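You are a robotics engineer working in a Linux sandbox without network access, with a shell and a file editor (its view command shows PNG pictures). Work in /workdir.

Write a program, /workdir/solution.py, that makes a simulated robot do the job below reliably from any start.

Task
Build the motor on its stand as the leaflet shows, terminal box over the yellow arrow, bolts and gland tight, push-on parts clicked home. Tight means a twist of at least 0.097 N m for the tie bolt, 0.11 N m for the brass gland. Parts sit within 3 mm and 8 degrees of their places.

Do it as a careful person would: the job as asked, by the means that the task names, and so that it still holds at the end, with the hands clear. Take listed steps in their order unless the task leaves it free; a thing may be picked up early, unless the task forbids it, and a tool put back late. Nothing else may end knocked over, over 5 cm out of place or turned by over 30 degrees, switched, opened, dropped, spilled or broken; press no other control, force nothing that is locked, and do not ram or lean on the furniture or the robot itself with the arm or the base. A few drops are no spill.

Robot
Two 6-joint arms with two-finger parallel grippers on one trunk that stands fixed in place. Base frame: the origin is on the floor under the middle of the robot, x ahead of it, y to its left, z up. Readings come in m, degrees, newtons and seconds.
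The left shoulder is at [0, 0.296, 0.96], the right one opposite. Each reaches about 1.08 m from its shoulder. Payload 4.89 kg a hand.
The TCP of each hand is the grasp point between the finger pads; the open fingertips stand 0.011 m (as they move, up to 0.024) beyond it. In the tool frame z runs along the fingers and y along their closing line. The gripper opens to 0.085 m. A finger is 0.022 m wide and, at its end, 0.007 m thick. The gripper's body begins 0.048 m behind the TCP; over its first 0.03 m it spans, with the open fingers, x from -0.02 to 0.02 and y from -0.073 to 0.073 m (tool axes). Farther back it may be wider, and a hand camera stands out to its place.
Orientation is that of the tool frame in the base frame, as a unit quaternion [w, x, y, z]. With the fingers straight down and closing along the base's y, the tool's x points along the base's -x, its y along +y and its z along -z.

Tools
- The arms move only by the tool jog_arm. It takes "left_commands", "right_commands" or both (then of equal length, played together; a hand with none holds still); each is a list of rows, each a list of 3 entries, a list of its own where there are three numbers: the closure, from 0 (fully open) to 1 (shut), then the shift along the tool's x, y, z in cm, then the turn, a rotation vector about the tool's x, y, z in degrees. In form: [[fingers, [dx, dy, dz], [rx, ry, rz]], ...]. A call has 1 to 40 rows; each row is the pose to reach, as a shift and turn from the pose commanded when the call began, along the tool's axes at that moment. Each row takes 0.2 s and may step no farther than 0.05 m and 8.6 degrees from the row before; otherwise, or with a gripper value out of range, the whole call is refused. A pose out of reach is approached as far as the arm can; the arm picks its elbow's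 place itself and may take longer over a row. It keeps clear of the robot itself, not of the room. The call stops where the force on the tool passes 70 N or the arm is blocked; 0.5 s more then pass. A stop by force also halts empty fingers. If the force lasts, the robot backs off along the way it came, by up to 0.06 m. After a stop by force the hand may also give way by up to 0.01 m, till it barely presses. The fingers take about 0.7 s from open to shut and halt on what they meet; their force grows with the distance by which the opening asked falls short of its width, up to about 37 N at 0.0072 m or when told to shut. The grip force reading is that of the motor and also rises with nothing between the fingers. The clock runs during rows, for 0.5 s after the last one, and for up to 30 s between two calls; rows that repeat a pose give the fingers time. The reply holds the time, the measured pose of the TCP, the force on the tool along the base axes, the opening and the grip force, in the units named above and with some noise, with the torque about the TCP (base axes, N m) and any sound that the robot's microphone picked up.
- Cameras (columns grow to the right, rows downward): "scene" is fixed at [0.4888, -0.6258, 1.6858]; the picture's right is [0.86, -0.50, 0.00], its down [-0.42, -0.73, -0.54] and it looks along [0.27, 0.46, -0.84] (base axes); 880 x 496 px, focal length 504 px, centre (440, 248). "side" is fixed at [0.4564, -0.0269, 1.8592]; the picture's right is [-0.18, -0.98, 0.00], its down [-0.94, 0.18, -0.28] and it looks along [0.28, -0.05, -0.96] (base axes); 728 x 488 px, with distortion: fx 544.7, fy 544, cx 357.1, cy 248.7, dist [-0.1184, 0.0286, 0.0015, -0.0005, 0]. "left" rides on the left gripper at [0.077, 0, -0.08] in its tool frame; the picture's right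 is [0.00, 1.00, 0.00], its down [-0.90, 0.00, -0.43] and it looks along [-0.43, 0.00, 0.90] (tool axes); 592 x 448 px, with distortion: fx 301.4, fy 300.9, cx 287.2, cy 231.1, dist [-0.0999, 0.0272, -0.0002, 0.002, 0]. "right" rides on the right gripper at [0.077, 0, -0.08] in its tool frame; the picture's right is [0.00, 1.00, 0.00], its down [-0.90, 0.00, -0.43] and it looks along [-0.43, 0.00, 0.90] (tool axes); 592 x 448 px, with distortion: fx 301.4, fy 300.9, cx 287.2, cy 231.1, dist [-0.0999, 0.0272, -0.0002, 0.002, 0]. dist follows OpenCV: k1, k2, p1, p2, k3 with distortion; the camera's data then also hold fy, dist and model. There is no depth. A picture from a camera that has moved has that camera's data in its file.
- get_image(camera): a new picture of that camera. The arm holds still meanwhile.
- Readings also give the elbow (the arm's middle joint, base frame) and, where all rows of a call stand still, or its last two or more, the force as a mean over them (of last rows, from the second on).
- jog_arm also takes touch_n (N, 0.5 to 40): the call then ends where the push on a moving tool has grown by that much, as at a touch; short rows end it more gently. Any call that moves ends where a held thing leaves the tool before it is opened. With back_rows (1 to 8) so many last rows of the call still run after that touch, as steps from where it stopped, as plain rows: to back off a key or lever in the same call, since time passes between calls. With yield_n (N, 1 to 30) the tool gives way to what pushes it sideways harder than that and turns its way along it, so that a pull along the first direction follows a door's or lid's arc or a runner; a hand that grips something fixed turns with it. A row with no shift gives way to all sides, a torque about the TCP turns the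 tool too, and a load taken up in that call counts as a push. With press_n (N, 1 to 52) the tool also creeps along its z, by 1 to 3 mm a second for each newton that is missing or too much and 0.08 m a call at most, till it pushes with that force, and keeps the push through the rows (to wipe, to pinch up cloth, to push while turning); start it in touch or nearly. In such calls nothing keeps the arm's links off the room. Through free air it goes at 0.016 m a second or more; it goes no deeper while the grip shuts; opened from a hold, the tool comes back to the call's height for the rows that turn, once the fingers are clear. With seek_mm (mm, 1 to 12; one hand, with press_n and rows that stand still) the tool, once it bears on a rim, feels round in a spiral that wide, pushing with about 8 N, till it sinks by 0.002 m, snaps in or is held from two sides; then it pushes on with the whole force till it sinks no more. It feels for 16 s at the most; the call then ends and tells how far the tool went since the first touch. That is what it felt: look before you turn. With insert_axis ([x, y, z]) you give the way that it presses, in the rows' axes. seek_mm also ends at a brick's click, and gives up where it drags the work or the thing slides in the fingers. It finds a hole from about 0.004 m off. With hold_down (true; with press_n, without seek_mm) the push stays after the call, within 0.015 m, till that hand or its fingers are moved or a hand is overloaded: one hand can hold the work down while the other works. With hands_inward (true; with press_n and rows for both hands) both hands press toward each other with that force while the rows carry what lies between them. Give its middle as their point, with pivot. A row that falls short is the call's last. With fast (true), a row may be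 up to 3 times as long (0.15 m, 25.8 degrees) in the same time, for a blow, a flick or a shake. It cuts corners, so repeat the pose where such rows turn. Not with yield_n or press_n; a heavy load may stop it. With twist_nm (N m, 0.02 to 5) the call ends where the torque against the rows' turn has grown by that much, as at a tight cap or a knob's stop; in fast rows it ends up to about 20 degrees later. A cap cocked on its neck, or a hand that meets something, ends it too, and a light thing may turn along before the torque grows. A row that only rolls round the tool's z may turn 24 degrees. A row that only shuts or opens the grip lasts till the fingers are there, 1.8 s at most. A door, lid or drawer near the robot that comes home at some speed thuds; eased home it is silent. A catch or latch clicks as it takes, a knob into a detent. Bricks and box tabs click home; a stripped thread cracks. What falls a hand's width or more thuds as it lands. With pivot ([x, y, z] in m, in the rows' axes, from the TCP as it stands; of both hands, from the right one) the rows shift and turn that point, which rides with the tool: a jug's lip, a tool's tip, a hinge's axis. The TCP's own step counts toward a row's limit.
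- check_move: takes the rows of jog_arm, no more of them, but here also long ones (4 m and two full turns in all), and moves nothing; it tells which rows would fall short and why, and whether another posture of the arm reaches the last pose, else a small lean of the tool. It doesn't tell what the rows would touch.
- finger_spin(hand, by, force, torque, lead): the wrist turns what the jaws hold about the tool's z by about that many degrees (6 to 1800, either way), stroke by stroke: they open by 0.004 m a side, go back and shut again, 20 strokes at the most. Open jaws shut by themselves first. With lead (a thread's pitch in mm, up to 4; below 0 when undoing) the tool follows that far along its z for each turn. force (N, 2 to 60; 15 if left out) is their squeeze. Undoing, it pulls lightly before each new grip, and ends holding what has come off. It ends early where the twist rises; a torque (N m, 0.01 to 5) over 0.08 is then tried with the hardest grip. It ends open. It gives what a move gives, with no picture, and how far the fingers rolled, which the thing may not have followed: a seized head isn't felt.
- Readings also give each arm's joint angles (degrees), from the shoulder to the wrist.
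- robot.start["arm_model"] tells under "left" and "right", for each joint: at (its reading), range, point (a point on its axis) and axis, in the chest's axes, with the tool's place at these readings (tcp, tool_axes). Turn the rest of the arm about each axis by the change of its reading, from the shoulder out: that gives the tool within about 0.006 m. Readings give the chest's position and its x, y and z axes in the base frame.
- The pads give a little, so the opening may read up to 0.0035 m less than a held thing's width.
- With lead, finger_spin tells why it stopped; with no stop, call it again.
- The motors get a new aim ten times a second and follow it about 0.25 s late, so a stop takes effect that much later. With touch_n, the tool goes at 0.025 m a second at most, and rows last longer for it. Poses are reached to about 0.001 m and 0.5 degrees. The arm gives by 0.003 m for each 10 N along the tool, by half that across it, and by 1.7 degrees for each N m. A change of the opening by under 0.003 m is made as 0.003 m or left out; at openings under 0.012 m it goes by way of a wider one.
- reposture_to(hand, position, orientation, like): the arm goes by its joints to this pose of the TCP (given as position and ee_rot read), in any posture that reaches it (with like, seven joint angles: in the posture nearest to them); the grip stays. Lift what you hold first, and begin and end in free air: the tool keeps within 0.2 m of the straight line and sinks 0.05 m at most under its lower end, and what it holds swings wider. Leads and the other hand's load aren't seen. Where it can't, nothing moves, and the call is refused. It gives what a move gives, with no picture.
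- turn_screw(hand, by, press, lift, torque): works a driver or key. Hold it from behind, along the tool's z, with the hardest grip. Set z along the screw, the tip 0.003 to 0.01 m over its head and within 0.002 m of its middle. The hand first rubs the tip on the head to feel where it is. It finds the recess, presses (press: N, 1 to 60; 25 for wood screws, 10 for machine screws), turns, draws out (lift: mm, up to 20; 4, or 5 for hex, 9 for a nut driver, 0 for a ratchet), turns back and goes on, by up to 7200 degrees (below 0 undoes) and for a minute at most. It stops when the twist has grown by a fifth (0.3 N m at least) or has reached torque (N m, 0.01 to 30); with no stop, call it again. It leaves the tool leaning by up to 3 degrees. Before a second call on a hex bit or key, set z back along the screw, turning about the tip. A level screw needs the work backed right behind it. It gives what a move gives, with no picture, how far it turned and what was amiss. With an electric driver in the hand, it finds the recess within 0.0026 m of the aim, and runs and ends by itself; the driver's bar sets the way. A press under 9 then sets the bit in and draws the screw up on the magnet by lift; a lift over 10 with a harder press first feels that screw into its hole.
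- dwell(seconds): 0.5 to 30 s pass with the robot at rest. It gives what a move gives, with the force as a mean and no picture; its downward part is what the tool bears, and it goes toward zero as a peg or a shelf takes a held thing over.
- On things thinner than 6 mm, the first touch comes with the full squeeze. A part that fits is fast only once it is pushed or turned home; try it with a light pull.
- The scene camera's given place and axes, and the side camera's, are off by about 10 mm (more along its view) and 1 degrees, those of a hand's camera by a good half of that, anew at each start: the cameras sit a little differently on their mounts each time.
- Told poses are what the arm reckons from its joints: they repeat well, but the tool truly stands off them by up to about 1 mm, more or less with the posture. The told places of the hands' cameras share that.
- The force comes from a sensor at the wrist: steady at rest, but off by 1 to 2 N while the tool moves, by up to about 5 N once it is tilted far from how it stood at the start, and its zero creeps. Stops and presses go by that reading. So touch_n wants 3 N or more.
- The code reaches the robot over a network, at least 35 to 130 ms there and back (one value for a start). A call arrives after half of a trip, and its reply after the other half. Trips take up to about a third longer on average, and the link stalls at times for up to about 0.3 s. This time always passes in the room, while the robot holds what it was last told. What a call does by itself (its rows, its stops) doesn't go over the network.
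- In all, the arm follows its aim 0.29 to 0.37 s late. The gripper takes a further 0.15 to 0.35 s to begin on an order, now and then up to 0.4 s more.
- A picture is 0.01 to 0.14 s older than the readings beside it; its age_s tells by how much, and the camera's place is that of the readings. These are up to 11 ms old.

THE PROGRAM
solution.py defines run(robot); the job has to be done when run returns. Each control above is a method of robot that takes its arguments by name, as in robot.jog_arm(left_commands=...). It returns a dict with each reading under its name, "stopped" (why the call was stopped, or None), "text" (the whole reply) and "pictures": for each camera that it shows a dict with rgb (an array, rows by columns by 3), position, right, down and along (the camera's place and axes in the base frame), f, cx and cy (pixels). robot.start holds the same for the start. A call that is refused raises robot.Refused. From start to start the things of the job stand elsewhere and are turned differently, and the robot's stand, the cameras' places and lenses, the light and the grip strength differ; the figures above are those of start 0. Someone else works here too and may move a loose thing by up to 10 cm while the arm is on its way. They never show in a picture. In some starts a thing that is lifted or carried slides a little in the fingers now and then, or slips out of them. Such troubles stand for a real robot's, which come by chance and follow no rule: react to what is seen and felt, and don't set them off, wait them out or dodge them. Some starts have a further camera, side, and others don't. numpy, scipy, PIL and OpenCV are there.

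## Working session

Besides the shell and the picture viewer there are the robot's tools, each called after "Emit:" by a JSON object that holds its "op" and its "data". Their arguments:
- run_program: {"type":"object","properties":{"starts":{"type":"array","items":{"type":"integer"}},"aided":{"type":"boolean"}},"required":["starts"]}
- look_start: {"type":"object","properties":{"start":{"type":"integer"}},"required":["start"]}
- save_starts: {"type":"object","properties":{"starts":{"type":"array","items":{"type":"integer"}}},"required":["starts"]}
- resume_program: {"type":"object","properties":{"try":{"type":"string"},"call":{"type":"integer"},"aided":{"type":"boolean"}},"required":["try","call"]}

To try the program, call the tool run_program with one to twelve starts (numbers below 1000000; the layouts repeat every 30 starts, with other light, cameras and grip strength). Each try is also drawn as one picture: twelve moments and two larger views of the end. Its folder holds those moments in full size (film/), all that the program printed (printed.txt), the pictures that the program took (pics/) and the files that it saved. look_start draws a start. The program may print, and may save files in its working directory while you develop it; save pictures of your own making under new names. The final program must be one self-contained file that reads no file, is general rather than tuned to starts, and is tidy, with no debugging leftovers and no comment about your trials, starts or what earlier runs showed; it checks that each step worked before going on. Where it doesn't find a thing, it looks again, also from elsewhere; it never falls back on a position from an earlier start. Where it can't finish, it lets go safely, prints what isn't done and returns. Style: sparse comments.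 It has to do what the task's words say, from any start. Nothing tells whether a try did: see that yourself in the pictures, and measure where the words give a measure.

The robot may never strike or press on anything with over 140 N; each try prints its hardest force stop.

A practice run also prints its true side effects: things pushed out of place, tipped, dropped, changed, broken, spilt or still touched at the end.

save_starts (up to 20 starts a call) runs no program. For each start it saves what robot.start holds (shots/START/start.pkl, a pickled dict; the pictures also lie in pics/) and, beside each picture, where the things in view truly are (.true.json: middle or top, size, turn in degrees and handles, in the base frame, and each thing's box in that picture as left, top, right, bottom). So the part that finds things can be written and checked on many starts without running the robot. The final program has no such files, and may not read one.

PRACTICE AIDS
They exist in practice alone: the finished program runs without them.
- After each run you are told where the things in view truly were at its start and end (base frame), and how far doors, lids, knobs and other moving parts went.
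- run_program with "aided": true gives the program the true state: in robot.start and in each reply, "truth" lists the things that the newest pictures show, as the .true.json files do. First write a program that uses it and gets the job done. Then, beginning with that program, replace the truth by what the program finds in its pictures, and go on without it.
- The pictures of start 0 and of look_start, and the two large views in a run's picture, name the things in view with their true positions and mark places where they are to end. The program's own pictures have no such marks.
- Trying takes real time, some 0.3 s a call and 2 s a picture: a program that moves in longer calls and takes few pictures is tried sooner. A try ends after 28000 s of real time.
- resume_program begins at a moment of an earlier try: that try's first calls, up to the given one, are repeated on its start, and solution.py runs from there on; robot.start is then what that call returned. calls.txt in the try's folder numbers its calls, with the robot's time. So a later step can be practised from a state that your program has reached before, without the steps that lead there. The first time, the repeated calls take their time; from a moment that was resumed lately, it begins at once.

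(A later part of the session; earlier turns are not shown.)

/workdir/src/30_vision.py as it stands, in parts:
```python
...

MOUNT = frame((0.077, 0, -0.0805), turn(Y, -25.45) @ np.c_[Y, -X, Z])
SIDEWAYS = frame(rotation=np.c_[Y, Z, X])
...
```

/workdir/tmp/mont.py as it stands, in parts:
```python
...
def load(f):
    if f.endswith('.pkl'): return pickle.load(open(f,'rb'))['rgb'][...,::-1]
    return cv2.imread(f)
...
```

```bash
cd /workdir && cat tmp/lab.py dev/base.py dev/kin.py tmp/cal.py tmp/d3.py; cat solution.py
```

```text
import sys,glob,pickle,time,json,os
for f in sorted(glob.glob('/workdir/src/*.py')):
    if os.path.basename(f)<os.environ.get('UPTO','99'): exec(compile(open(f).read(),f,'exec'))
np.set_printoptions(precision=4,suppress=True,linewidth=160)
TZ=0.725
class H: pass
def oldview(run,name,cache={}):
    p=pickle.load(open(f'{run}/{name}.pkl','rb'))
    h=H(); x=pickle.load(open(run+'/cal.pk','rb'))[p['hand']]; h.eye=frame(x[:3],Rotation.from_rotvec(x[3:]).as_matrix()); h.name=p['hand']
    return View(p,h,p['open'])
def overlay(view,items,scale=3,size=None,others=()):
    allp=[]
    for shape,pose in items:
        allp.append(edge_marks(shape,pose,view,others)[1])
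    P=np.vstack(allp)
    if len(P)==0: return np.zeros((size or 50,size or 50,3),np.uint8)
    c=(P.min(0)+P.max(0))/2; h=(P.max(0)-P.min(0)).max()/2+8
    if size: scale=size/(2*h)
    n=int(round(2*h*scale)); M=np.array([[-scale,0,scale*(c[0]+h)],[0,-scale,scale*(c[1]+h)]])
    im=cv2.warpAffine(view.rgb[...,::-1].copy(),M,(n,n),flags=cv2.INTER_CUBIC)
    im=(255*(im/255.)**0.75).astype(np.uint8)
    for P,col in zip(allp,itertools.cycle([(0,0,255),(255,0,255),(0,255,255)])):
        for q in P@M[:,:2].T+M[:,2]: cv2.circle(im,(int(q[0]*8),int(q[1]*8)),7,col,-1,cv2.LINE_AA,3)
    return im
def sheet(ims,cols,out):
    h=max(i.shape[0] for i in ims);w=max(i.shape[1] for i in ims)
    ims=[np.pad(i,((0,h-i.shape[0]),(0,w-i.shape[1]),(0,0))) for i in ims]
    while len(ims)%cols: ims.append(np.zeros_like(ims[0]))
    cv2.imwrite(out,np.vstack([np.hstack(ims[i:i+cols]) for i in range(0,len(ims),cols)]))
def dims(shape,items,span=5):
    """per line: fitted outward, z, x, y offsets (mm)"""
    out=[]
    lines=list(shape.lines)
    for li,line in enumerate(lines):
        c=(line[:,:3].min(0)+line[:,:3].max(0))/2
        A=[];E=[];W=[]
        for pose,view in items:
            eye=carry(inverse(pose),view.pose[:3,3])
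            class S: pass
            s=S(); s.edges=lambda e:[line]; s.hides=shape.hides
            pts,pix,nor,sl,w=edge_marks(s,pose,view)
            if len(pts)<2: continue
            loc=carry(inverse(pose),pts); sl=sl@pose[:3,:3]
            idx=np.argmin(norm(loc[:,None]-line[None,:,:3]),1); t=line[idx,3:]
            outw=np.cross(t,Z)
            off=np.arange(-span,span+.1,0.5)
            e,h=edge_peaks(view.edge_strength(pix[:,None]+off[:,None]*nor[:,None],nor[:,None]),off*0.5); e=e*2
            A.append(np.c_[(sl*outw).sum(1),sl[:,2],sl[:,0],sl[:,1]]*MM);E.append(e);W.append(w*h/(h+6))
        if not A: continue
        A=np.vstack(A);E=np.concatenate(E);W=np.concatenate(W);x=np.zeros(4)
        for it in range(10):
            t=W/(1+((E-A@x)/0.7)**2); x=np.linalg.solve((A.T*t)@A+np.eye(4)*0.5,(A.T*t)@E)
        if abs(line[0,5])<0.5: print(f'  line {li} c={np.round(c/MM,1)} half={np.round((line[:,:2].max(0)-c[:2])/MM,1)} out {x[0]:+.2f} z {x[1]:+.2f} xy {x[2]:+.2f} {x[3]:+.2f} q {t.sum()/len(t):.2f}')
def up(x,y,z,yaw=0): return frame((x,y,z),turn(Z,yaw))
import numpy as np, cv2, pickle, time, json
from scipy.spatial.transform import Rotation as Rot
np.set_printoptions(precision=4, suppress=True, linewidth=150)

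def quat_R(q): return Rot.from_quat([q[1],q[2],q[3],q[0]]).as_matrix()
def R_quat(R):
    q=Rot.from_matrix(R).as_quat(); return [float(q[3]),float(q[0]),float(q[1]),float(q[2])]
DOWN=np.diag([-1.,1.,-1.])
def Rz(a): return Rot.from_euler('z',a,degrees=True).as_matrix()
def Ry(a): return Rot.from_euler('y',a,degrees=True).as_matrix()
def Rx(a): return Rot.from_euler('x',a,degrees=True).as_matrix()
def down(yaw=0,pitch=0): return Rz(yaw)@Ry(-pitch)@DOWN

class Arm:
    def __init__(s,bot,name):
        s.bot=bot; s.name=name; s.grip=0.0 if bot.r[name+'_opening']>0.083 else 1.0
    def g(s,k): return np.array(s.bot.r[s.name+'_'+k])
    @property
    def p(s): return s.g('position')
    @property
    def R(s): return quat_R(s.g('ee_rot'))
    def jog(s,rows,**kw):
        s.bot.r=r=s.bot.robot.jog_arm(**{s.name+'_commands':rows},**kw)
        return r
    def rows(s,p,R=None,step=0.045,astep=8.0,grip=None):
        p0,R0=s.p,s.R
        if R is None: R=R0
        d=R0.T@(np.array(p)-p0); rv=Rot.from_matrix(R0.T@R).as_rotvec(degrees=True)
        n=int(max(1,np.ceil(np.linalg.norm(d)/step),np.ceil(np.linalg.norm(rv)/astep)))
        if grip is not None: s.grip=grip
        return [[float(s.grip),(d*100*k/n).tolist(),(rv*k/n).tolist()] for k in range(1,n+1)]
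    def move(s,p,R=None,step=0.045,astep=8.0,grip=None,**kw):
        while True:
            rows=s.rows(p,R,step,astep,grip)
            r=s.jog(rows[:40],**kw)
            if len(rows)<=40 or r['stopped']: return r
    def setgrip(s,g,n=1):
        s.grip=g
        return s.jog([[float(g),[0,0,0],[0,0,0]]]*n)
    def pic(s):
        r=s.bot.robot.get_image(camera=s.name)
        return r['pictures'][s.name]

class Bot:
    def __init__(s,robot):
        s.robot=robot; s.r=robot.start
        s.L=Arm(s,'left'); s.Rr=Arm(s,'right')

CAM_T=np.array([0.077,0,-0.08])
def jq(arm): return np.array(arm.g('joint angles'))[[0,1,3,4,5,6]]
def look_pose(target,dist,az,el,lead=6):
    R=down(az,90-el-25.5+lead)
    d=Rz(az)@np.array([np.cos(np.radians(el)),0,-np.sin(np.radians(el))])
    cam=np.array(target)-d*dist
    return cam-R@CAM_T,R
def save_pic(arm,name):
    p=arm.pic()
    p=dict(p); p['tp']=arm.p; p['tR']=arm.R; p['open']=float(arm.g('opening')); p['hand']=arm.name
    pickle.dump(p,open(name+'.pkl','wb'))
    return p
class Kin:
    def __init__(s,model,chest):
        idx=[0,1,3,4,5,6]
        s.at=np.array(model['at'])[idx]; s.rng=np.array(model['range'])[idx]
        s.pt=np.array(model['point'])[idx]+chest; s.ax=np.array(model['axis'])[idx]
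        s.ax/=np.linalg.norm(s.ax,axis=1,keepdims=True)
        s.tcp=np.array(model['tcp'])+chest
        u,_,v=np.linalg.svd(np.array(model['tool_axes']).T); s.R0=u@v
    def fk(s,q):
        R=np.eye(3); t=np.zeros(3); P=[];A=[]
        for i in range(6):
            P.append(R@s.pt[i]+t); A.append(R@s.ax[i])
            Ri=cv2.Rodrigues(s.ax[i]*np.radians(q[i]-s.at[i]))[0]
            t=R@(s.pt[i]-Ri@s.pt[i])+t; R=R@Ri
        return R@s.tcp+t,R@s.R0,np.array(P),np.array(A)
    def ik(s,p,R,q):
        q=np.array(q,float)
        for it in range(60):
            p1,R1,P,A=s.fk(q)
            e=np.r_[p-p1,0.3*cv2.Rodrigues(R@R1.T)[0].ravel()]
            if np.linalg.norm(e)<1e-4: return q,True
            J=np.vstack([np.cross(A,p1-P).T,0.3*A.T])
            dq=np.degrees(np.linalg.solve(J.T@J+1e-4*np.eye(6),J.T@e))
            dq*=min(1,20/np.abs(dq).max())
            q=np.clip(q+dq,s.rng[:,0],s.rng[:,1])
        return q,False
import sys,glob,pickle,time
import numpy as np,cv2
from scipy.optimize import least_squares
from scipy.spatial.transform import Rotation as Rot
np.set_printoptions(precision=4,suppress=True,linewidth=150)
def camRT(p):
    R=np.array([p['right'],p['down'],p['along']]).T
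    u,_,v=np.linalg.svd(R); return u@v,np.array(p['position'])
def KD(p): return np.array([[p['f'],0,p['cx']],[0,p['fy'],p['cy']],[0,0,1]]),np.array(p['dist'],float)
def feats(p):
    g=cv2.cvtColor(p['rgb'],cv2.COLOR_RGB2GRAY)
    kp,de=cv2.SIFT_create(contrastThreshold=0.015,enable_precise_upscale=True).detectAndCompute(g,None)
    uv=np.array([k.pt for k in kp]).reshape(-1,1,2)
    n=cv2.undistortPoints(uv,*KD(p)).reshape(-1,2)
    de=np.sqrt(de/de.sum(1,keepdims=True))
    return uv.reshape(-1,2),np.c_[n,np.ones(len(n))],de
def calib(P):
    F=[feats(p) for p in P]; C=[camRT(p) for p in P]
    I=[];J=[];A=[];B=[]
    bf=cv2.BFMatcher()
    for i in range(len(P)):
        for j in range(i):
            if np.linalg.norm(C[i][1]-C[j][1])<0.02: continue
            for m,n in bf.knnMatch(F[i][2],F[j][2],k=2):
                if m.distance<0.75*n.distance and np.linalg.norm(F[i][0][m.queryIdx]-F[j][0][m.trainIdx])>4:
                    I.append(i);J.append(j);A.append(F[i][1][m.queryIdx]);B.append(F[j][1][m.trainIdx])
    I,J,A,B=map(np.array,(I,J,A,B))
    Rs=np.array([c[0] for c in C]);ts=np.array([c[1] for c in C])
    def res(x,k):
        R=Rs@Rot.from_rotvec(x[3:]).as_matrix(); t=ts+Rs@x[:3]
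        a=np.einsum('nij,nj->ni',R[I[k]],A[k]);b=np.einsum('nij,nj->ni',R[J[k]],B[k]);d=t[I[k]]-t[J[k]]
        na=np.cross(d,b);nb=np.cross(d,a)
        la=np.einsum('nij,ni->nj',R[I[k]],na)[:,:2];lb=np.einsum('nij,ni->nj',R[J[k]],nb)[:,:2]
        return 301*(a*na).sum(1)/np.sqrt((la**2).sum(1)+(lb**2).sum(1))
    x=np.zeros(6);al=np.arange(len(I))
    for gate,fs in((15,3),(5,1),(2,0.4)):
        k=al[np.abs(res(x,al))<gate]
        s=least_squares(res,x,args=(k,),loss='cauchy',f_scale=fs,x_scale=0.001);x=s.x
    r=res(x,k);cov=np.linalg.inv(s.jac.T@s.jac)*0.3**2
    print(len(I),len(k),'med',np.median(np.abs(r)),x[:3]*1000,np.degrees(x[3:]),'sd',np.sqrt(np.diag(cov))*[1000,1000,1000,57,57,57])
    return x
if __name__=='__main__':
    out={}
    allP=[pickle.load(open(f,'rb')) for f in sorted(glob.glob(sys.argv[1]+'/*.pkl'))]
    for h in('left','right'):
        P=[p for p in allP if p['hand']==h]
        if len(P)<3: continue
        t=time.time();out[h]=calib(P);print(h,len(P),time.time()-t)
        calib(P[::2]);calib(P[1::2])
    pickle.dump(out,open(sys.argv[1]+'/cal.pk','wb'))
exec(open('tmp/lab.py').read())
A='runs/004_start20';B='runs/005_start13'
def lines(opening,p):
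    y,z=opening/MM/2,tip_depth(opening)/MM
    L=[((11,y+1.2+p[0],z-36),(11,y+1.2+p[0],z-6)),((11,y+7.5+p[1],z-36),(11,y+7.5+p[1],z-6)),((11,y+2,z-37.5+p[2]),(11,y+7,z-37.5+p[2])),
       ((-11,y+p[3],z-34),(-11,y+p[3],z-5)),((-7,y+p[3],z+p[4]),(7,y+p[3],z+p[4])),((10,y+1,z-0.8+p[5]),(10,y+7,z-0.8+p[5]))]
    out=[]
    for a,b in L:
        a,b=np.array(a),np.array(b);n=12 if abs(a-b).max()>10 else 5
        P=a+np.linspace(0,1,n)[:,None]*(b-a)
        for s in (1,-1): out.append(np.c_[P*(1,s,1)*MM,np.tile(unit(b-a)*(1,s,1),(n,1))])
    return np.vstack(out)
cams={}
for run in (A,B):
    for f in sorted(glob.glob(run+'/*.pkl')):
        v=oldview(run,os.path.basename(f)[:-4])
        if v.opening>0.01: cams.setdefault((run,v.hand.name),[]).append(v)
keys=list(cams); x=np.zeros(6+3*4)
def pix(x,i,v):
    L=lines(v.opening if v.opening<0.084 else 0.0851,x[:6]); P=carry(v.tool,L[:,:3]+x[6+3*i:9+3*i]*MM); uv=v.project(P)
    t=unit(v.project(P+1e-4*L[:,3:]@v.tool[:3,:3].T)-uv); return uv,t[:,::-1]*(1,-1)
for it in range(4):
    obs=[]
    for i,k in enumerate(keys):
        for v in cams[k]:
            uv,n=pix(x,i,v); off=np.arange(-3,3.1,0.5); e,h=edge_peaks(v.edge_strength(uv[:,None]+off[:,None]*n[:,None],n[:,None]),off)
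            obs.append((i,v,uv+e[:,None]*n,n,h/(h+6)*(1 if v.opening>0.08 else 3)))
    def res(x): return np.concatenate([((pix(x,i,v)[0]-q)*n).sum(1)*w for i,v,q,n,w in obs]+[x[6:]*0.6])
    s=least_squares(res,x,loss='cauchy',f_scale=0.4,diff_step=None); x=s.x
    print(x[:6],x[6:].reshape(-1,3).round(2).tolist(),np.median(np.abs(s.fun)))
import numpy as np, cv2, pickle, time, json
from scipy.spatial.transform import Rotation as Rot
np.set_printoptions(precision=4, suppress=True, linewidth=150)

def quat_R(q): return Rot.from_quat([q[1],q[2],q[3],q[0]]).as_matrix()
def R_quat(R):
    q=Rot.from_matrix(R).as_quat(); return [float(q[3]),float(q[0]),float(q[1]),float(q[2])]
DOWN=np.diag([-1.,1.,-1.])
def Rz(a): return Rot.from_euler('z',a,degrees=True).as_matrix()
def Ry(a): return Rot.from_euler('y',a,degrees=True).as_matrix()
def Rx(a): return Rot.from_euler('x',a,degrees=True).as_matrix()
def down(yaw=0,pitch=0): return Rz(yaw)@Ry(-pitch)@DOWN

class Arm:
    def __init__(s,bot,name):
        s.bot=bot; s.name=name; s.grip=0.0 if bot.r[name+'_opening']>0.083 else 1.0
    def g(s,k): return np.array(s.bot.r[s.name+'_'+k])
    @property
    def p(s): return s.g('position')
    @property
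    def R(s): return quat_R(s.g('ee_rot'))
    def jog(s,rows,**kw):
        s.bot.r=r=s.bot.robot.jog_arm(**{s.name+'_commands':rows},**kw)
        return r
    def rows(s,p,R=None,step=0.045,astep=8.0,grip=None):
        p0,R0=s.p,s.R
        if R is None: R=R0
        d=R0.T@(np.array(p)-p0); rv=Rot.from_matrix(R0.T@R).as_rotvec(degrees=True)
        n=int(max(1,np.ceil(np.linalg.norm(d)/step),np.ceil(np.linalg.norm(rv)/astep)))
        if grip is not None: s.grip=grip
        return [[float(s.grip),(d*100*k/n).tolist(),(rv*k/n).tolist()] for k in range(1,n+1)]
    def move(s,p,R=None,step=0.045,astep=8.0,grip=None,**kw):
        while True:
            rows=s.rows(p,R,step,astep,grip)
            r=s.jog(rows[:40],**kw)
            if len(rows)<=40 or r['stopped']: return r
    def setgrip(s,g,n=1):
        s.grip=g
        return s.jog([[float(g),[0,0,0],[0,0,0]]]*n)
    def pic(s):
        r=s.bot.robot.get_image(camera=s.name)
        return r['pictures'][s.name]

class Bot:
    def __init__(s,robot):
        s.robot=robot; s.r=robot.start
        s.L=Arm(s,'left'); s.Rr=Arm(s,'right')

CAM_T=np.array([0.077,0,-0.08])
def jq(arm): return np.array(arm.g('joint angles'))[[0,1,3,4,5,6]]
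def look_pose(target,dist,az,el,lead=6):
    R=down(az,90-el-25.5+lead)
    d=Rz(az)@np.array([np.cos(np.radians(el)),0,-np.sin(np.radians(el))])
    cam=np.array(target)-d*dist
    return cam-R@CAM_T,R
def save_pic(arm,name):
    p=arm.pic()
    p=dict(p); p['tp']=arm.p; p['tR']=arm.R; p['open']=float(arm.g('opening')); p['hand']=arm.name
    pickle.dump(p,open(name+'.pkl','wb'))
    return p
class Kin:
    def __init__(s,model,chest):
        idx=[0,1,3,4,5,6]
        s.at=np.array(model['at'])[idx]; s.rng=np.array(model['range'])[idx]
        s.pt=np.array(model['point'])[idx]+chest; s.ax=np.array(model['axis'])[idx]
        s.ax/=np.linalg.norm(s.ax,axis=1,keepdims=True)
        s.tcp=np.array(model['tcp'])+chest
        u,_,v=np.linalg.svd(np.array(model['tool_axes']).T); s.R0=u@v
    def fk(s,q):
        R=np.eye(3); t=np.zeros(3); P=[];A=[]
        for i in range(6):
            P.append(R@s.pt[i]+t); A.append(R@s.ax[i])
            Ri=cv2.Rodrigues(s.ax[i]*np.radians(q[i]-s.at[i]))[0]
            t=R@(s.pt[i]-Ri@s.pt[i])+t; R=R@Ri
        return R@s.tcp+t,R@s.R0,np.array(P),np.array(A)
    def ik(s,p,R,q):
        q=np.array(q,float)
        for it in range(60):
            p1,R1,P,A=s.fk(q)
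            e=np.r_[p-p1,0.3*cv2.Rodrigues(R@R1.T)[0].ravel()]
            if np.linalg.norm(e)<1e-4: return q,True
            J=np.vstack([np.cross(A,p1-P).T,0.3*A.T])
            dq=np.degrees(np.linalg.solve(J.T@J+1e-4*np.eye(6),J.T@e))
            dq*=min(1,20/np.abs(dq).max())
            q=np.clip(q+dq,s.rng[:,0],s.rng[:,1])
        return q,False
def run(robot):
    b=Bot(robot); L=b.L; Rr=b.Rr
    ch=np.array(robot.start['chest position'])
    K={a:Kin(robot.start['arm_model'][a.name],ch) for a in (L,Rr)}
    T={}
    for t in robot.start['truth']: T.setdefault(t['name'],[]).append(t)
    def tour(arm,name,target,views,safe=1.0):
        for i,(dist,az,el) in enumerate(views):
            p,R=look_pose(target,dist,az,el)
            q,ok=K[arm].ik(p,R,jq(arm))
            if not ok: print('skip',name,i); continue
            if i==0:
                arm.move([*arm.p[:2],safe]); arm.move([*p[:2],safe],R)
            else:
                arm.move((arm.p+p)/2+[0,0,0.04],Rot.from_matrix([arm.R,R]).mean().as_matrix())
            r=arm.move(p,R)
            if r['stopped'] or np.linalg.norm(arm.p-p)>0.003: print(name,i,r['stopped'],arm.p-p)
            arm.setgrip(0.)
            save_pic(arm,f'{name}_{i}')
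    Rr.move([0.5,-0.55,1.05])
    c=lambda n,i=0:np.array(T[n][i]['centre'])
    V=lambda d:[(d,0,80),(d,0,60),(d,0,38),(d,-70,50),(d,70,50)]
    tour(L,'flange',c('motor flange'),V(0.17))
    tour(L,'stand',[0.82,0.1,0.745],[(0.2,-20,70),(0.2,0,45),(0.2,-70,50),(0.2,60,50)])
    tour(L,'stator',c('stator frame'),[(0.2,-20,65),(0.2,40,35),(0.2,-10,30),(0.2,70,45)])
    tour(L,'cowl',[0.9,0.44,0.77],[(0.2,0,70),(0.2,0,50),(0.2,0,25),(0.2,-50,45)])
    L.move([*L.p[:2],1.05]); L.move([0.65,0.4,0.95],down())
    for g in (0,0.25,0.5,0.65,0.8,0.9,1.0):
        L.setgrip(g); L.setgrip(g); print(g,L.g('opening'),L.g('grip_force')); save_pic(L,f'fingL_{int(g*100)}')
    L.setgrip(0)
    tour(Rr,'rotor',c('small rotor'),V(0.18))
    tour(Rr,'cap',c('motor capacitor'),[(0.16,0,60),(0.16,0,30),(0.16,60,45)])
    tour(Rr,'tray',[0.77,-0.16,0.75],[(0.3,0,70),(0.3,60,55),(0.3,-60,55)])
    Rr.move([*Rr.p[:2],1.0]);Rr.move([0.6,-0.4,1.0],down())
    L.move([0.62,0.05,0.95],down(90))
    for yaw in (90,0):
        L.move([0.62,0.05,0.95],down(yaw))
        for g in (0,0.6,1):
            L.setgrip(g)
            for k,(az,el) in enumerate(((90,5),(65,10))):
                p,R=look_pose([0.62,0.05,1.0],0.27,az,el,0)
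                r=Rr.move(p,R); Rr.setgrip(0); print(r['stopped'],Rr.p-p)
                pp=save_pic(Rr,f'grip_{yaw}_{int(g*100)}_{k}'); print(yaw,g,L.p,L.g('opening'))
    Rr.move([0.6,-0.4,1.0],down()); L.move([0.7,0.3,1.1],down(0))
    c0=np.array([1.12,0,0.727]); up=np.array([0.437,0,0.9]); n=np.array([-0.9,0,0.437])
    R=Rz(-15)@Ry(-75)@Rz(170)@DOWN
    L.move([0.7,0.3,1.1],down(-90));L.move([0.7,0.3,1.1],Rz(-15)@Rz(-170)@DOWN)
    R=Rz(-15)@Ry(-75)@Rz(-170)@DOWN
    L.move([0.9,0.28,0.95],R)
    for i,(x,y,z) in enumerate(((1.09,0.28,0.9),(1.08,0.16,0.9),(1.06,0.06,0.9))):
        r=L.move([x,y,z],R,touch_n=5); print(L.p,r['stopped']); L.setgrip(0); save_pic(L,f'leaf_{i}')
```

```bash
cd /workdir && ls start0/pics runs/005_start13 runs/004_start20 && cat start0/pics/000_scene.true.json 2>/dev/null | head -50; python -c "
import pickle
s=pickle.load(open('shots/25/start.pkl','rb'))
print(s.keys()); print(s['arm_model']); print(s['text'])
"
```

```text
runs/004_start20:
bearing_0.pkl
bearing_1.pkl
bearing_2.pkl
bearing_3.pkl
bearing_4.pkl
block_1.pkl
block_2.pkl
bolts_1.pkl
bolts_2.pkl
cal.pk
calls.txt
cap_0.pkl
cap_1.pkl
cap_2.pkl
cap_3.pkl
cap_4.pkl
cowl_1.pkl
cowl_2.pkl
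cowl_3.pkl
fan_0.pkl
fan_1.pkl
fan_2.pkl
fan_3.pkl
film
film.png
flange_0.pkl
flange_1.pkl
flange_2.pkl
flange_3.pkl
flange_4.pkl
gland_0.pkl
gland_1.pkl
gland_2.pkl
gland_3.pkl
gland_4.pkl
holder_1.pkl
pics
printed.txt
rotor_0.pkl
rotor_1.pkl
seal_0.pkl
seal_1.pkl
seal_2.pkl
seal_3.pkl
seal_4.pkl
shield_0.pkl
shield_1.pkl
shield_2.pkl
shield_3.pkl
shield_4.pkl
solution.py
stand_1.pkl
stand_2.pkl
stand_3.pkl
stand_4.pkl
stator_1.pkl
stator_2.pkl
stator_3.pkl
stator_4.pkl
stator_5.pkl

runs/005_start13:
cal.pk
calls.txt
cap_0.pkl
cap_1.pkl
cap_2.pkl
cowl_0.pkl
cowl_1.pkl
cowl_2.pkl
cowl_3.pkl
film
film.png
fingL_0.pkl
fingL_100.pkl
fingL_25.pkl
fingL_50.pkl
fingL_65.pkl
fingL_80.pkl
fingL_90.pkl
flange_0.pkl
flange_1.pkl
flange_2.pkl
flange_3.pkl
flange_4.pkl
leaf_0.pkl
leaf_1.pkl
leaf_2.pkl
pics
printed.txt
rotor_0.pkl
rotor_1.pkl
rotor_2.pkl
rotor_3.pkl
rotor_4.pkl
solution.py
stand_0.pkl
stand_1.pkl
stand_2.pkl
stand_3.pkl
stator_0.pkl
stator_1.pkl
stator_2.pkl
stator_3.pkl
tray_0.pkl
tray_1.pkl
tray_2.pkl

start0/pics:
000_left.json
000_left.png
000_right.json
000_right.png
000_scene.json
000_scene.png
000_side.json
000_side.png
dict_keys(['stopped', 'text', 't', 'left_position', 'left_ee_rot', 'left_force', 'left_wrist_torque', 'left_opening', 'left_grip_force', 'left_joint angles', 'left_elbow', 'right_position', 'right_ee_rot', 'right_force', 'right_wrist_torque', 'right_opening', 'right_grip_force', 'right_joint angles', 'right_elbow', 'chest position', 'chest axes', 'pictures', 'arm_model'])
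{'left': {'at': [1.93, 19.25, 0.0, 79.81, 99.05, 90.0, 1.92], 'range': [[-170.0, 170.0], [-95.0, 112.0], [0.0, 0.0], [2.0, 164.0], [-66.0, 273.0], [-170.0, 170.0], [-175.0, 175.0]], 'point': [[0.06, 0.42, 0.0], [0.0554, 0.2821, 0.0], [0.0554, 0.2821, 0.0], [0.1998, 0.4083, 0.4012], [0.5867, 0.3952, 0.3395], [0.5824, 0.2683, 0.3395], [0.6823, 0.2649, 0.2395]], 'axis': [[0.0, 0.0, -1.0], [0.0337, 0.9994, 0.0], [0.0, 0.0, 0.0], [0.0337, 0.9994, 0.0], [-0.0337, -0.9994, 0.0], [0.9994, -0.0337, -0.0001], [0.0001, -0.0001, 1.0]], 'slides': [False, False, False, False, False, False, False], 'tcp': [0.6823, 0.265, 0.0975], 'tool_axes': [[-1.0, 0.0001, 0.0001], [0.0001, 1.0, 0.0001], [-0.0001, 0.0001, -1.0]]}, 'right': {'at': [-51.64, -17.09, 0.0, 122.39, 105.28, 90.02, -51.64], 'range': [[-170.0, 170.0], [-95.0, 112.0], [0.0, 0.0], [2.0, 164.0], [-66.0, 273.0], [-170.0, 170.0], [-175.0, 175.0]], 'point': [[0.06, -0.42, 0.0], [0.1682, -0.3344, 0.0], [0.1682, -0.3344, 0.0], [-0.012, -0.3177, 0.4062], [0.2226, -0.6142, 0.3028], [0.3222, -0.5354, 0.3028], [0.3842, -0.6138, 0.2028]], 'axis': [[0.0, 0.0, 1.0], [0.7841, 0.6207, 0.0], [0.0, 0.0, 0.0], [0.7841, 0.6207, 0.0], [-0.7841, -0.6207, 0.0], [-0.6207, 0.7841, 0.0003], [-0.0006, 0.0, -1.0]], 'slides': [False, False, False, False, False, False, False], 'tcp': [0.3841, -0.6138, 0.0607], 'tool_axes': [[-1.0, 0.0, 0.0006], [0.0, 1.0, 0.0], [-0.0006, 0.0, -1.0]]}}
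t: 0.0
left_position: [0.6825, 0.2648, 1.0576]
left_ee_rot: [0.0, 0.0, 1.0, 0.0]
left_force: [0.0, 0.0, 0.0]
left_wrist_torque: [0.0, 0.0, 0.0]
left_opening: 0.0851
left_grip_force: 0.0
left_joint angles: [1.9, 19.2, 0.0, 79.8, 99.0, 90.0, 1.9]
left_elbow: [0.2, 0.4081, 1.3611]
right_position: [0.3841, -0.6136, 1.0207]
right_ee_rot: [0.0, 0.0, 1.0, 0.0]
right_force: [0.0, 0.0, 0.0]
right_wrist_torque: [0.0, 0.0, 0.0]
right_opening: 0.0851
right_grip_force: 0.0
right_joint angles: [-51.6, -17.1, 0.0, 122.4, 105.3, 90.0, -51.6]
right_elbow: [-0.0118, -0.3182, 1.3661]
chest position: [0.0, 0.0001, 0.9599]
chest axes: [[1.0, -0.0002, 0.0], [0.0002, 1.0, 0.0], [0.0, 0.0, 1.0]]
```

View /workdir/start0/pics/000_side.png

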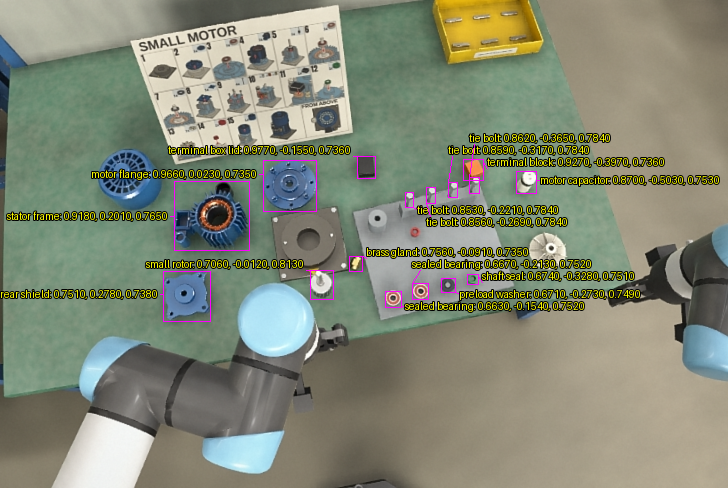

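View /workdir/tmp/sheet0.png

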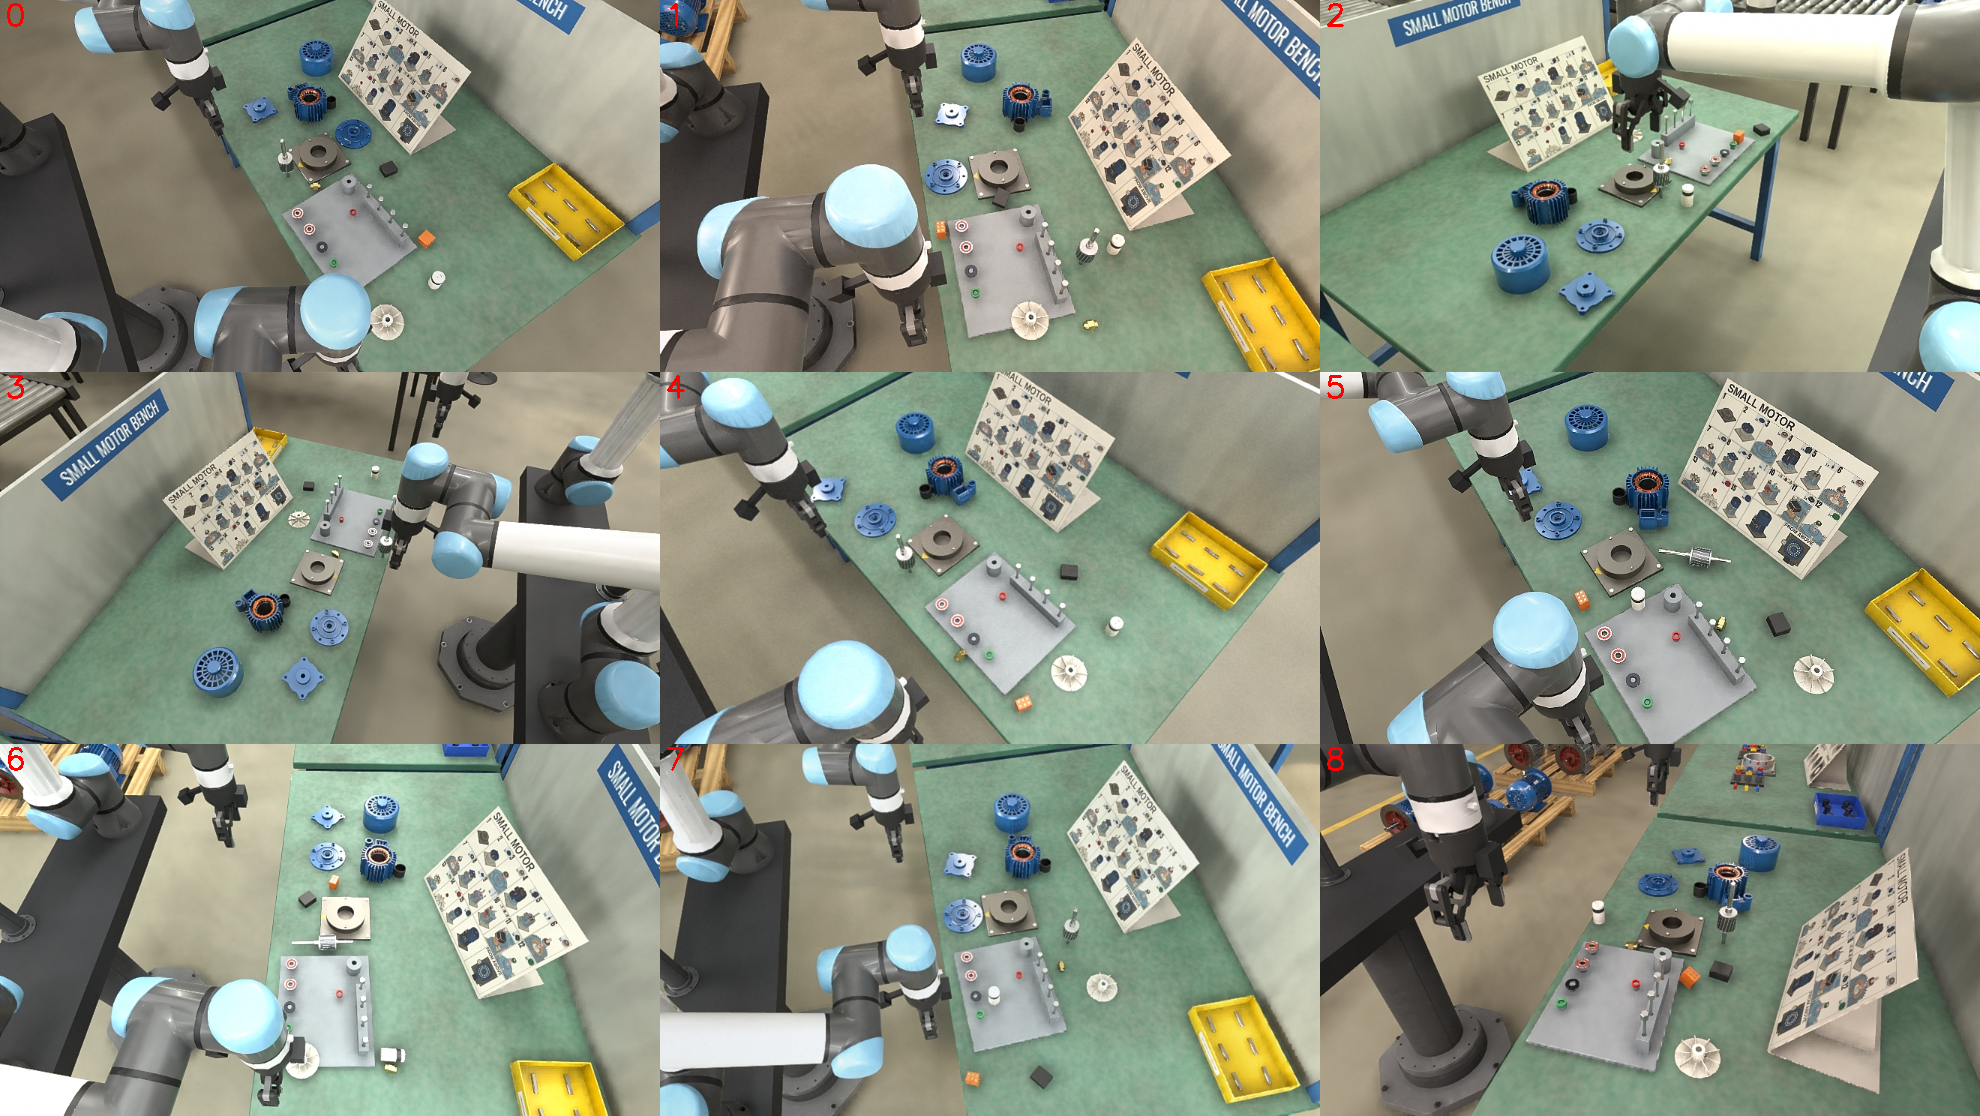

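```bash
cd /workdir && cat tmp/mont.py; cat tmp/d1.py; python - <<'E'
import pickle,cv2,numpy as np
ims=[pickle.load(open(f'runs/005_start13/leaf_{i}.pkl','rb'))['rgb'][::-1,::-1,::-1] for i in range(3)]
ims=[cv2.resize(np.ascontiguousarray(i),None,fx=1.6,fy=1.6,interpolation=cv2.INTER_CUBIC) for i in ims]
cv2.imwrite('tmp/a.png',np.vstack([np.hstack(ims[:2]),np.hstack([ims[2],ims[2]*0])]))
E
```

```text
import sys,pickle,cv2,numpy as np,glob
def load(f):
    if f.endswith('.pkl'): return pickle.load(open(f,'rb'))['rgb'][...,::-1]
    return cv2.imread(f)
def mont(files,out,cols=3,crop=None,scale=1.0,flip=True):
    ims=[]
    for f in files:
        im=load(f)
        if crop: im=im[crop[1]:crop[3],crop[0]:crop[2]]
        if flip: im=im[::-1,::-1]
        im=cv2.resize(np.ascontiguousarray(im),None,fx=scale,fy=scale,interpolation=cv2.INTER_CUBIC)
        cv2.putText(im,f.split('/')[-1][:-4],(4,16),0,0.55,(0,255,255),1); ims.append(im)
    while len(ims)%cols: ims.append(np.zeros_like(ims[0]))
    cv2.imwrite(out,np.vstack([np.hstack(ims[i:i+cols]) for i in range(0,len(ims),cols)]))
if __name__=='__main__':
    import argparse
    a=argparse.ArgumentParser(); a.add_argument('files',nargs='+'); a.add_argument('-o',default='tmp/a.png'); a.add_argument('-c',type=int,default=3); a.add_argument('-r',default=None); a.add_argument('-s',type=float,default=1); a.add_argument('-n',action='store_true')
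    a=a.parse_args(); mont(a.files,a.o,a.c,[int(x) for x in a.r.split(',')] if a.r else None,a.s,not a.n)
exec(open('tmp/lab.py').read())
A='runs/004_start20';B='runs/005_start13'
def V(run,pre): return [oldview(run,os.path.basename(f)[:-4]) for f in sorted(glob.glob(f'{run}/{pre}_*.pkl'))]
def st(x,y,yaw): return up(x,y,TZ,yaw)@frame((0.0205,0.023,0))
jobs={'flange':[(V(A,'flange'),up(0.698,0.207,TZ,166)),(V(B,'flange'),up(0.701,0.248,TZ,109))],
'shield':[(V(A,'shield'),up(0.691,0.425,TZ,-133))],
'stator':[(V(A,'stator'),st(0.87,0.307,95)),(V(B,'stator')[:2],st(0.926,0.236,120))],
'stand':[(V(A,'stand'),up(0.819,0.051,TZ,-90)),(V(B,'stand'),up(0.82,0.1,TZ,-90))],
'cowl':[(V(A,'cowl'),up(0.99,0.476,TZ,-90)),(V(B,'cowl'),up(0.935,0.428,TZ,-90))],
'tray':[(V(B,'tray')+V(B,'cap'),up(0.751,-0.171,TZ,-1))],
'bearing':[(V(A,'bearing'),up(0.667,-0.166,0.747))],
'washer':[(V(A,'seal'),up(0.67,-0.226,0.747))],
'seal':[(V(A,'seal'),up(0.672,-0.281,0.747))],
'collar':[(V(A,'gland'),up(0.79,-0.18,0.747))],
'capacitor':[(V(A,'cap'),up(0.683,-0.45,TZ,111)),(V(B,'cap'),up(0.766,-0.228,0.735,-66))],
'block':[(V(A,'block')+V(A,'fan')[2:3],up(0.941,-0.373,TZ,9))],
'fan':[(V(A,'fan'),up(0.835,-0.44,TZ))],
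'lid':[(V(A,'rotor')+V(A,'holder')+V(A,'bolts'),up(1.015,-0.157,TZ,116))],
'bolt':[(V(A,'bolts')+V(A,'holder'),up(0.855,-0.227,0.735,-88))],
'gland':[(V(A,'gland'),up(0.756,-0.233,0.745,29)@frame(rotation=turn(X,90))@frame((0,0,-0.0155)))],
'rotor':[(V(B,'rotor'),up(0.702,-0.278,0.757,-93)@frame(rotation=turn(X,90))@frame((0,0,-0.0875))),(V(A,'rotor'),up(0.944,-0.059,TZ))],
}
ims=[]
for n in sys.argv[1:]:
    items=[]
    for vs,p0 in jobs[n]:
        t=time.time()
        big=n in('cowl','stand','collar','fan')
        p,q=fit(SHAPES[n],p0,vs,(20,20,0,0,0,3) if big else (3,3,0,0,0,3))
        if big: p,q=fit(SHAPES[n],p,vs,(8,8,0,0,0,3))
        print(n,p[:3,3],heading(p[:3,0]),'d',(p[:3,3]-p0[:3,3])/MM,round(q,2),round(time.time()-t,2))
        items+=[(p,v) for v in vs]
    dims(SHAPES[n],items)
    k=int(os.environ.get('K',3)); sel=np.linspace(0,len(items)-1,k+1).round().astype(int)[1:]
    ims+=[overlay(items[i][1],[(SHAPES[n],items[i][0])],size=int(os.environ.get('S',480))) for i in sel]
sheet(ims,int(os.environ.get('C',4)),'tmp/a.png')
```

View /workdir/tmp/a.png

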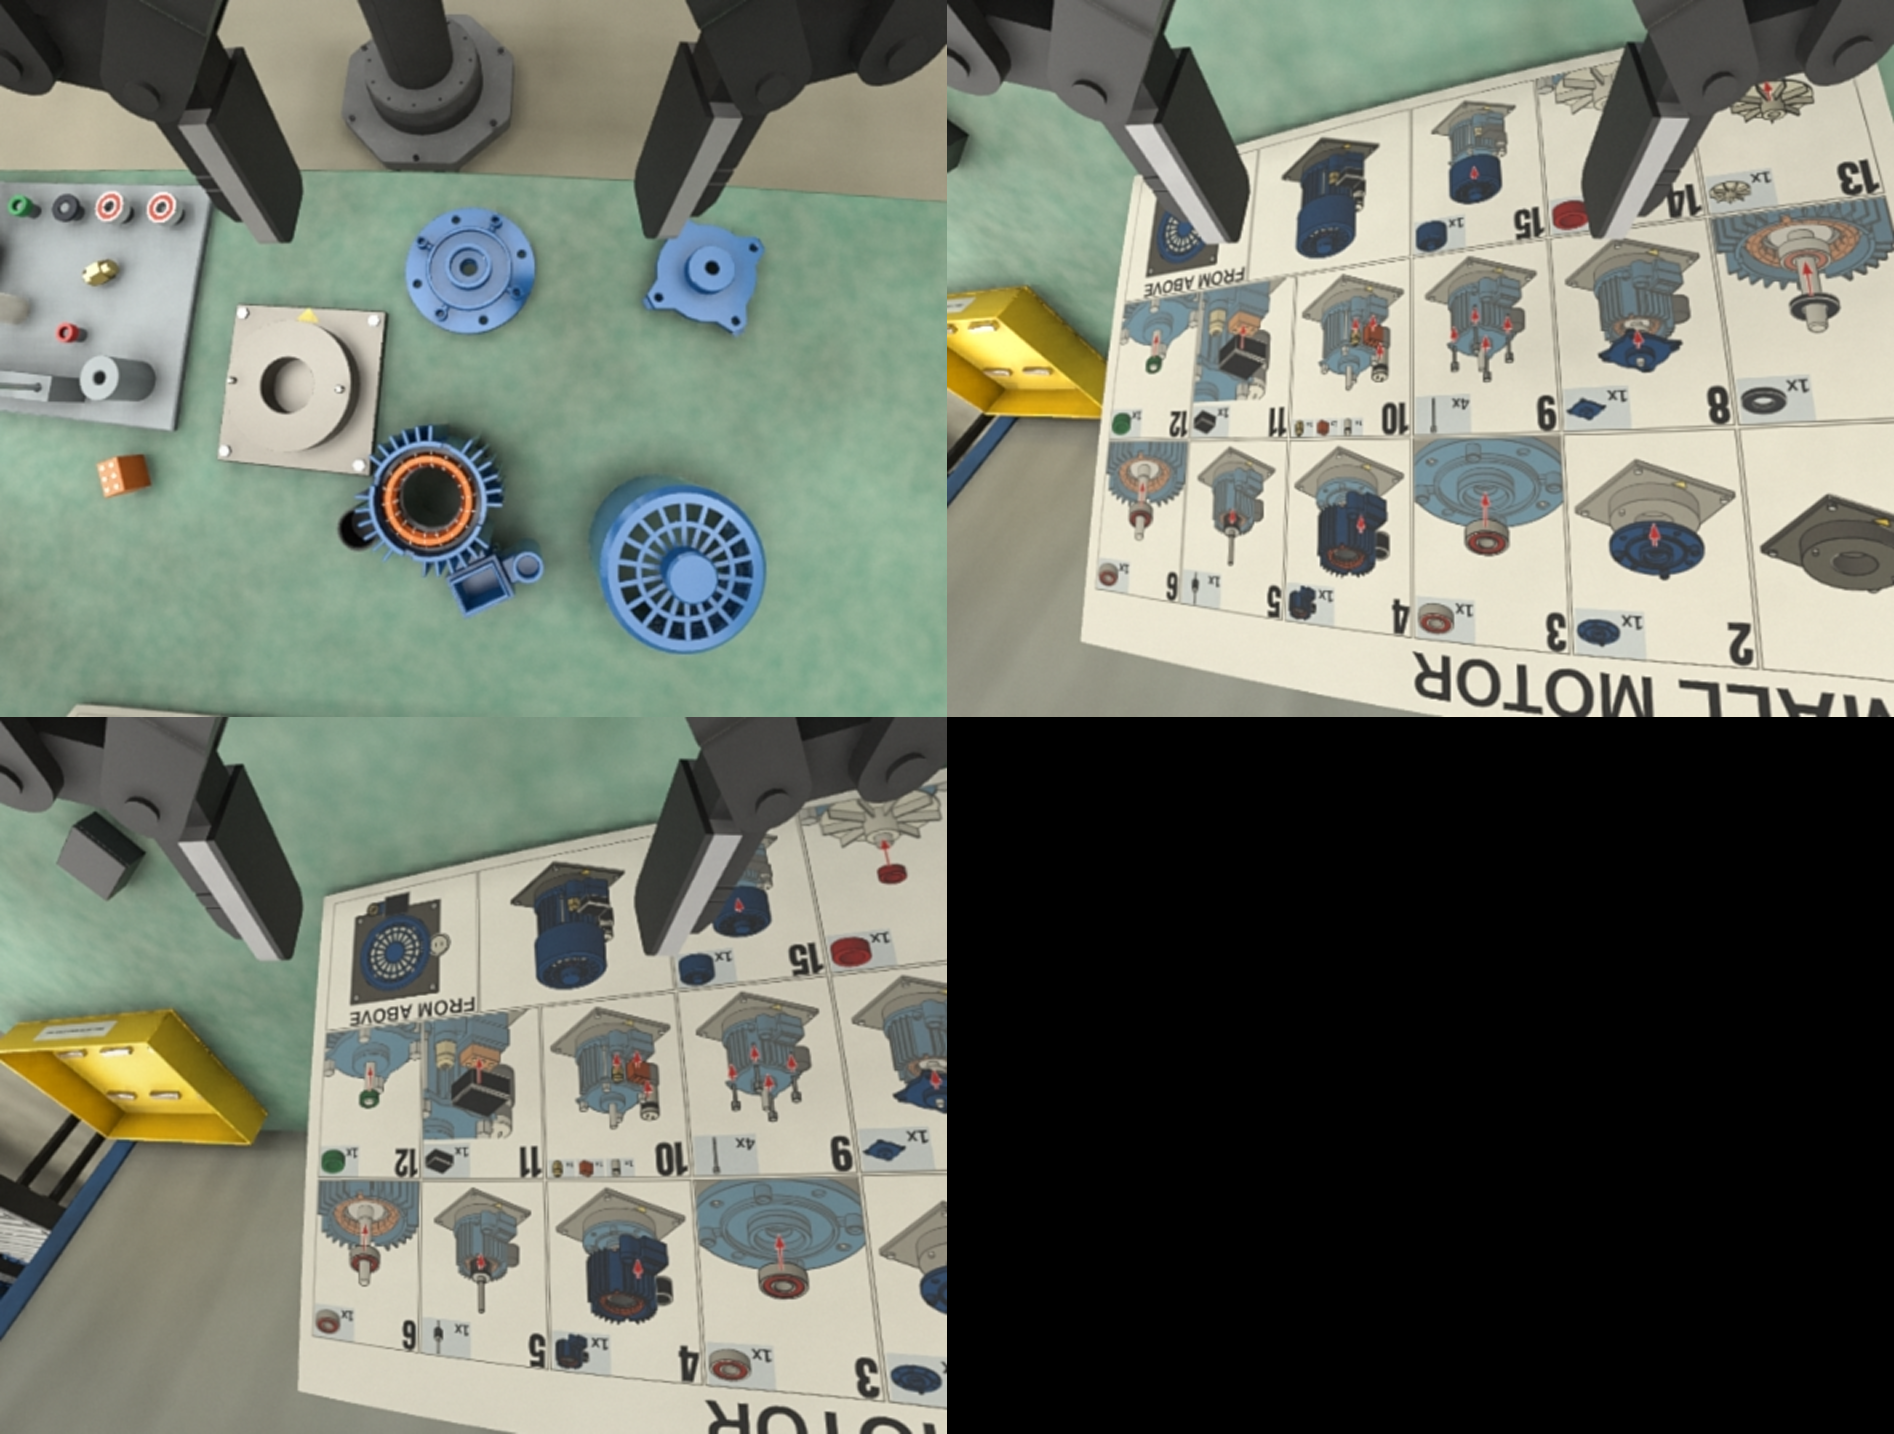

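```bash
cd /workdir && sed -i 's/MOUNT = frame((0.077, 0, -0.0805)/MOUNT = frame((0.0769, 0, -0.08)/' src/30_vision.py && python tmp/mont.py runs/005_start13/rotor_{0,1,2}.pkl runs/004_start20/rotor_0.pkl runs/004_start20/cap_{1,2}.pkl runs/004_start20/gland_{0,1,3}.pkl runs/004_start20/fan_{0,1,2}.pkl -c 4 -r 146,70,446,330 -s 1.6 -n -o tmp/a.png; python tmp/mont.py runs/004_start20/stator_{1,2,3,4}.pkl runs/005_start13/stator_{0,1}.pkl runs/004_start20/shield_{0,2}.pkl runs/004_start20/flange_{0,2}.pkl runs/004_start20/cowl_{1,3}.pkl -c 4 -r 146,70,446,330 -s 1.6 -n -o tmp/b.png
```

```text
(no output)
```

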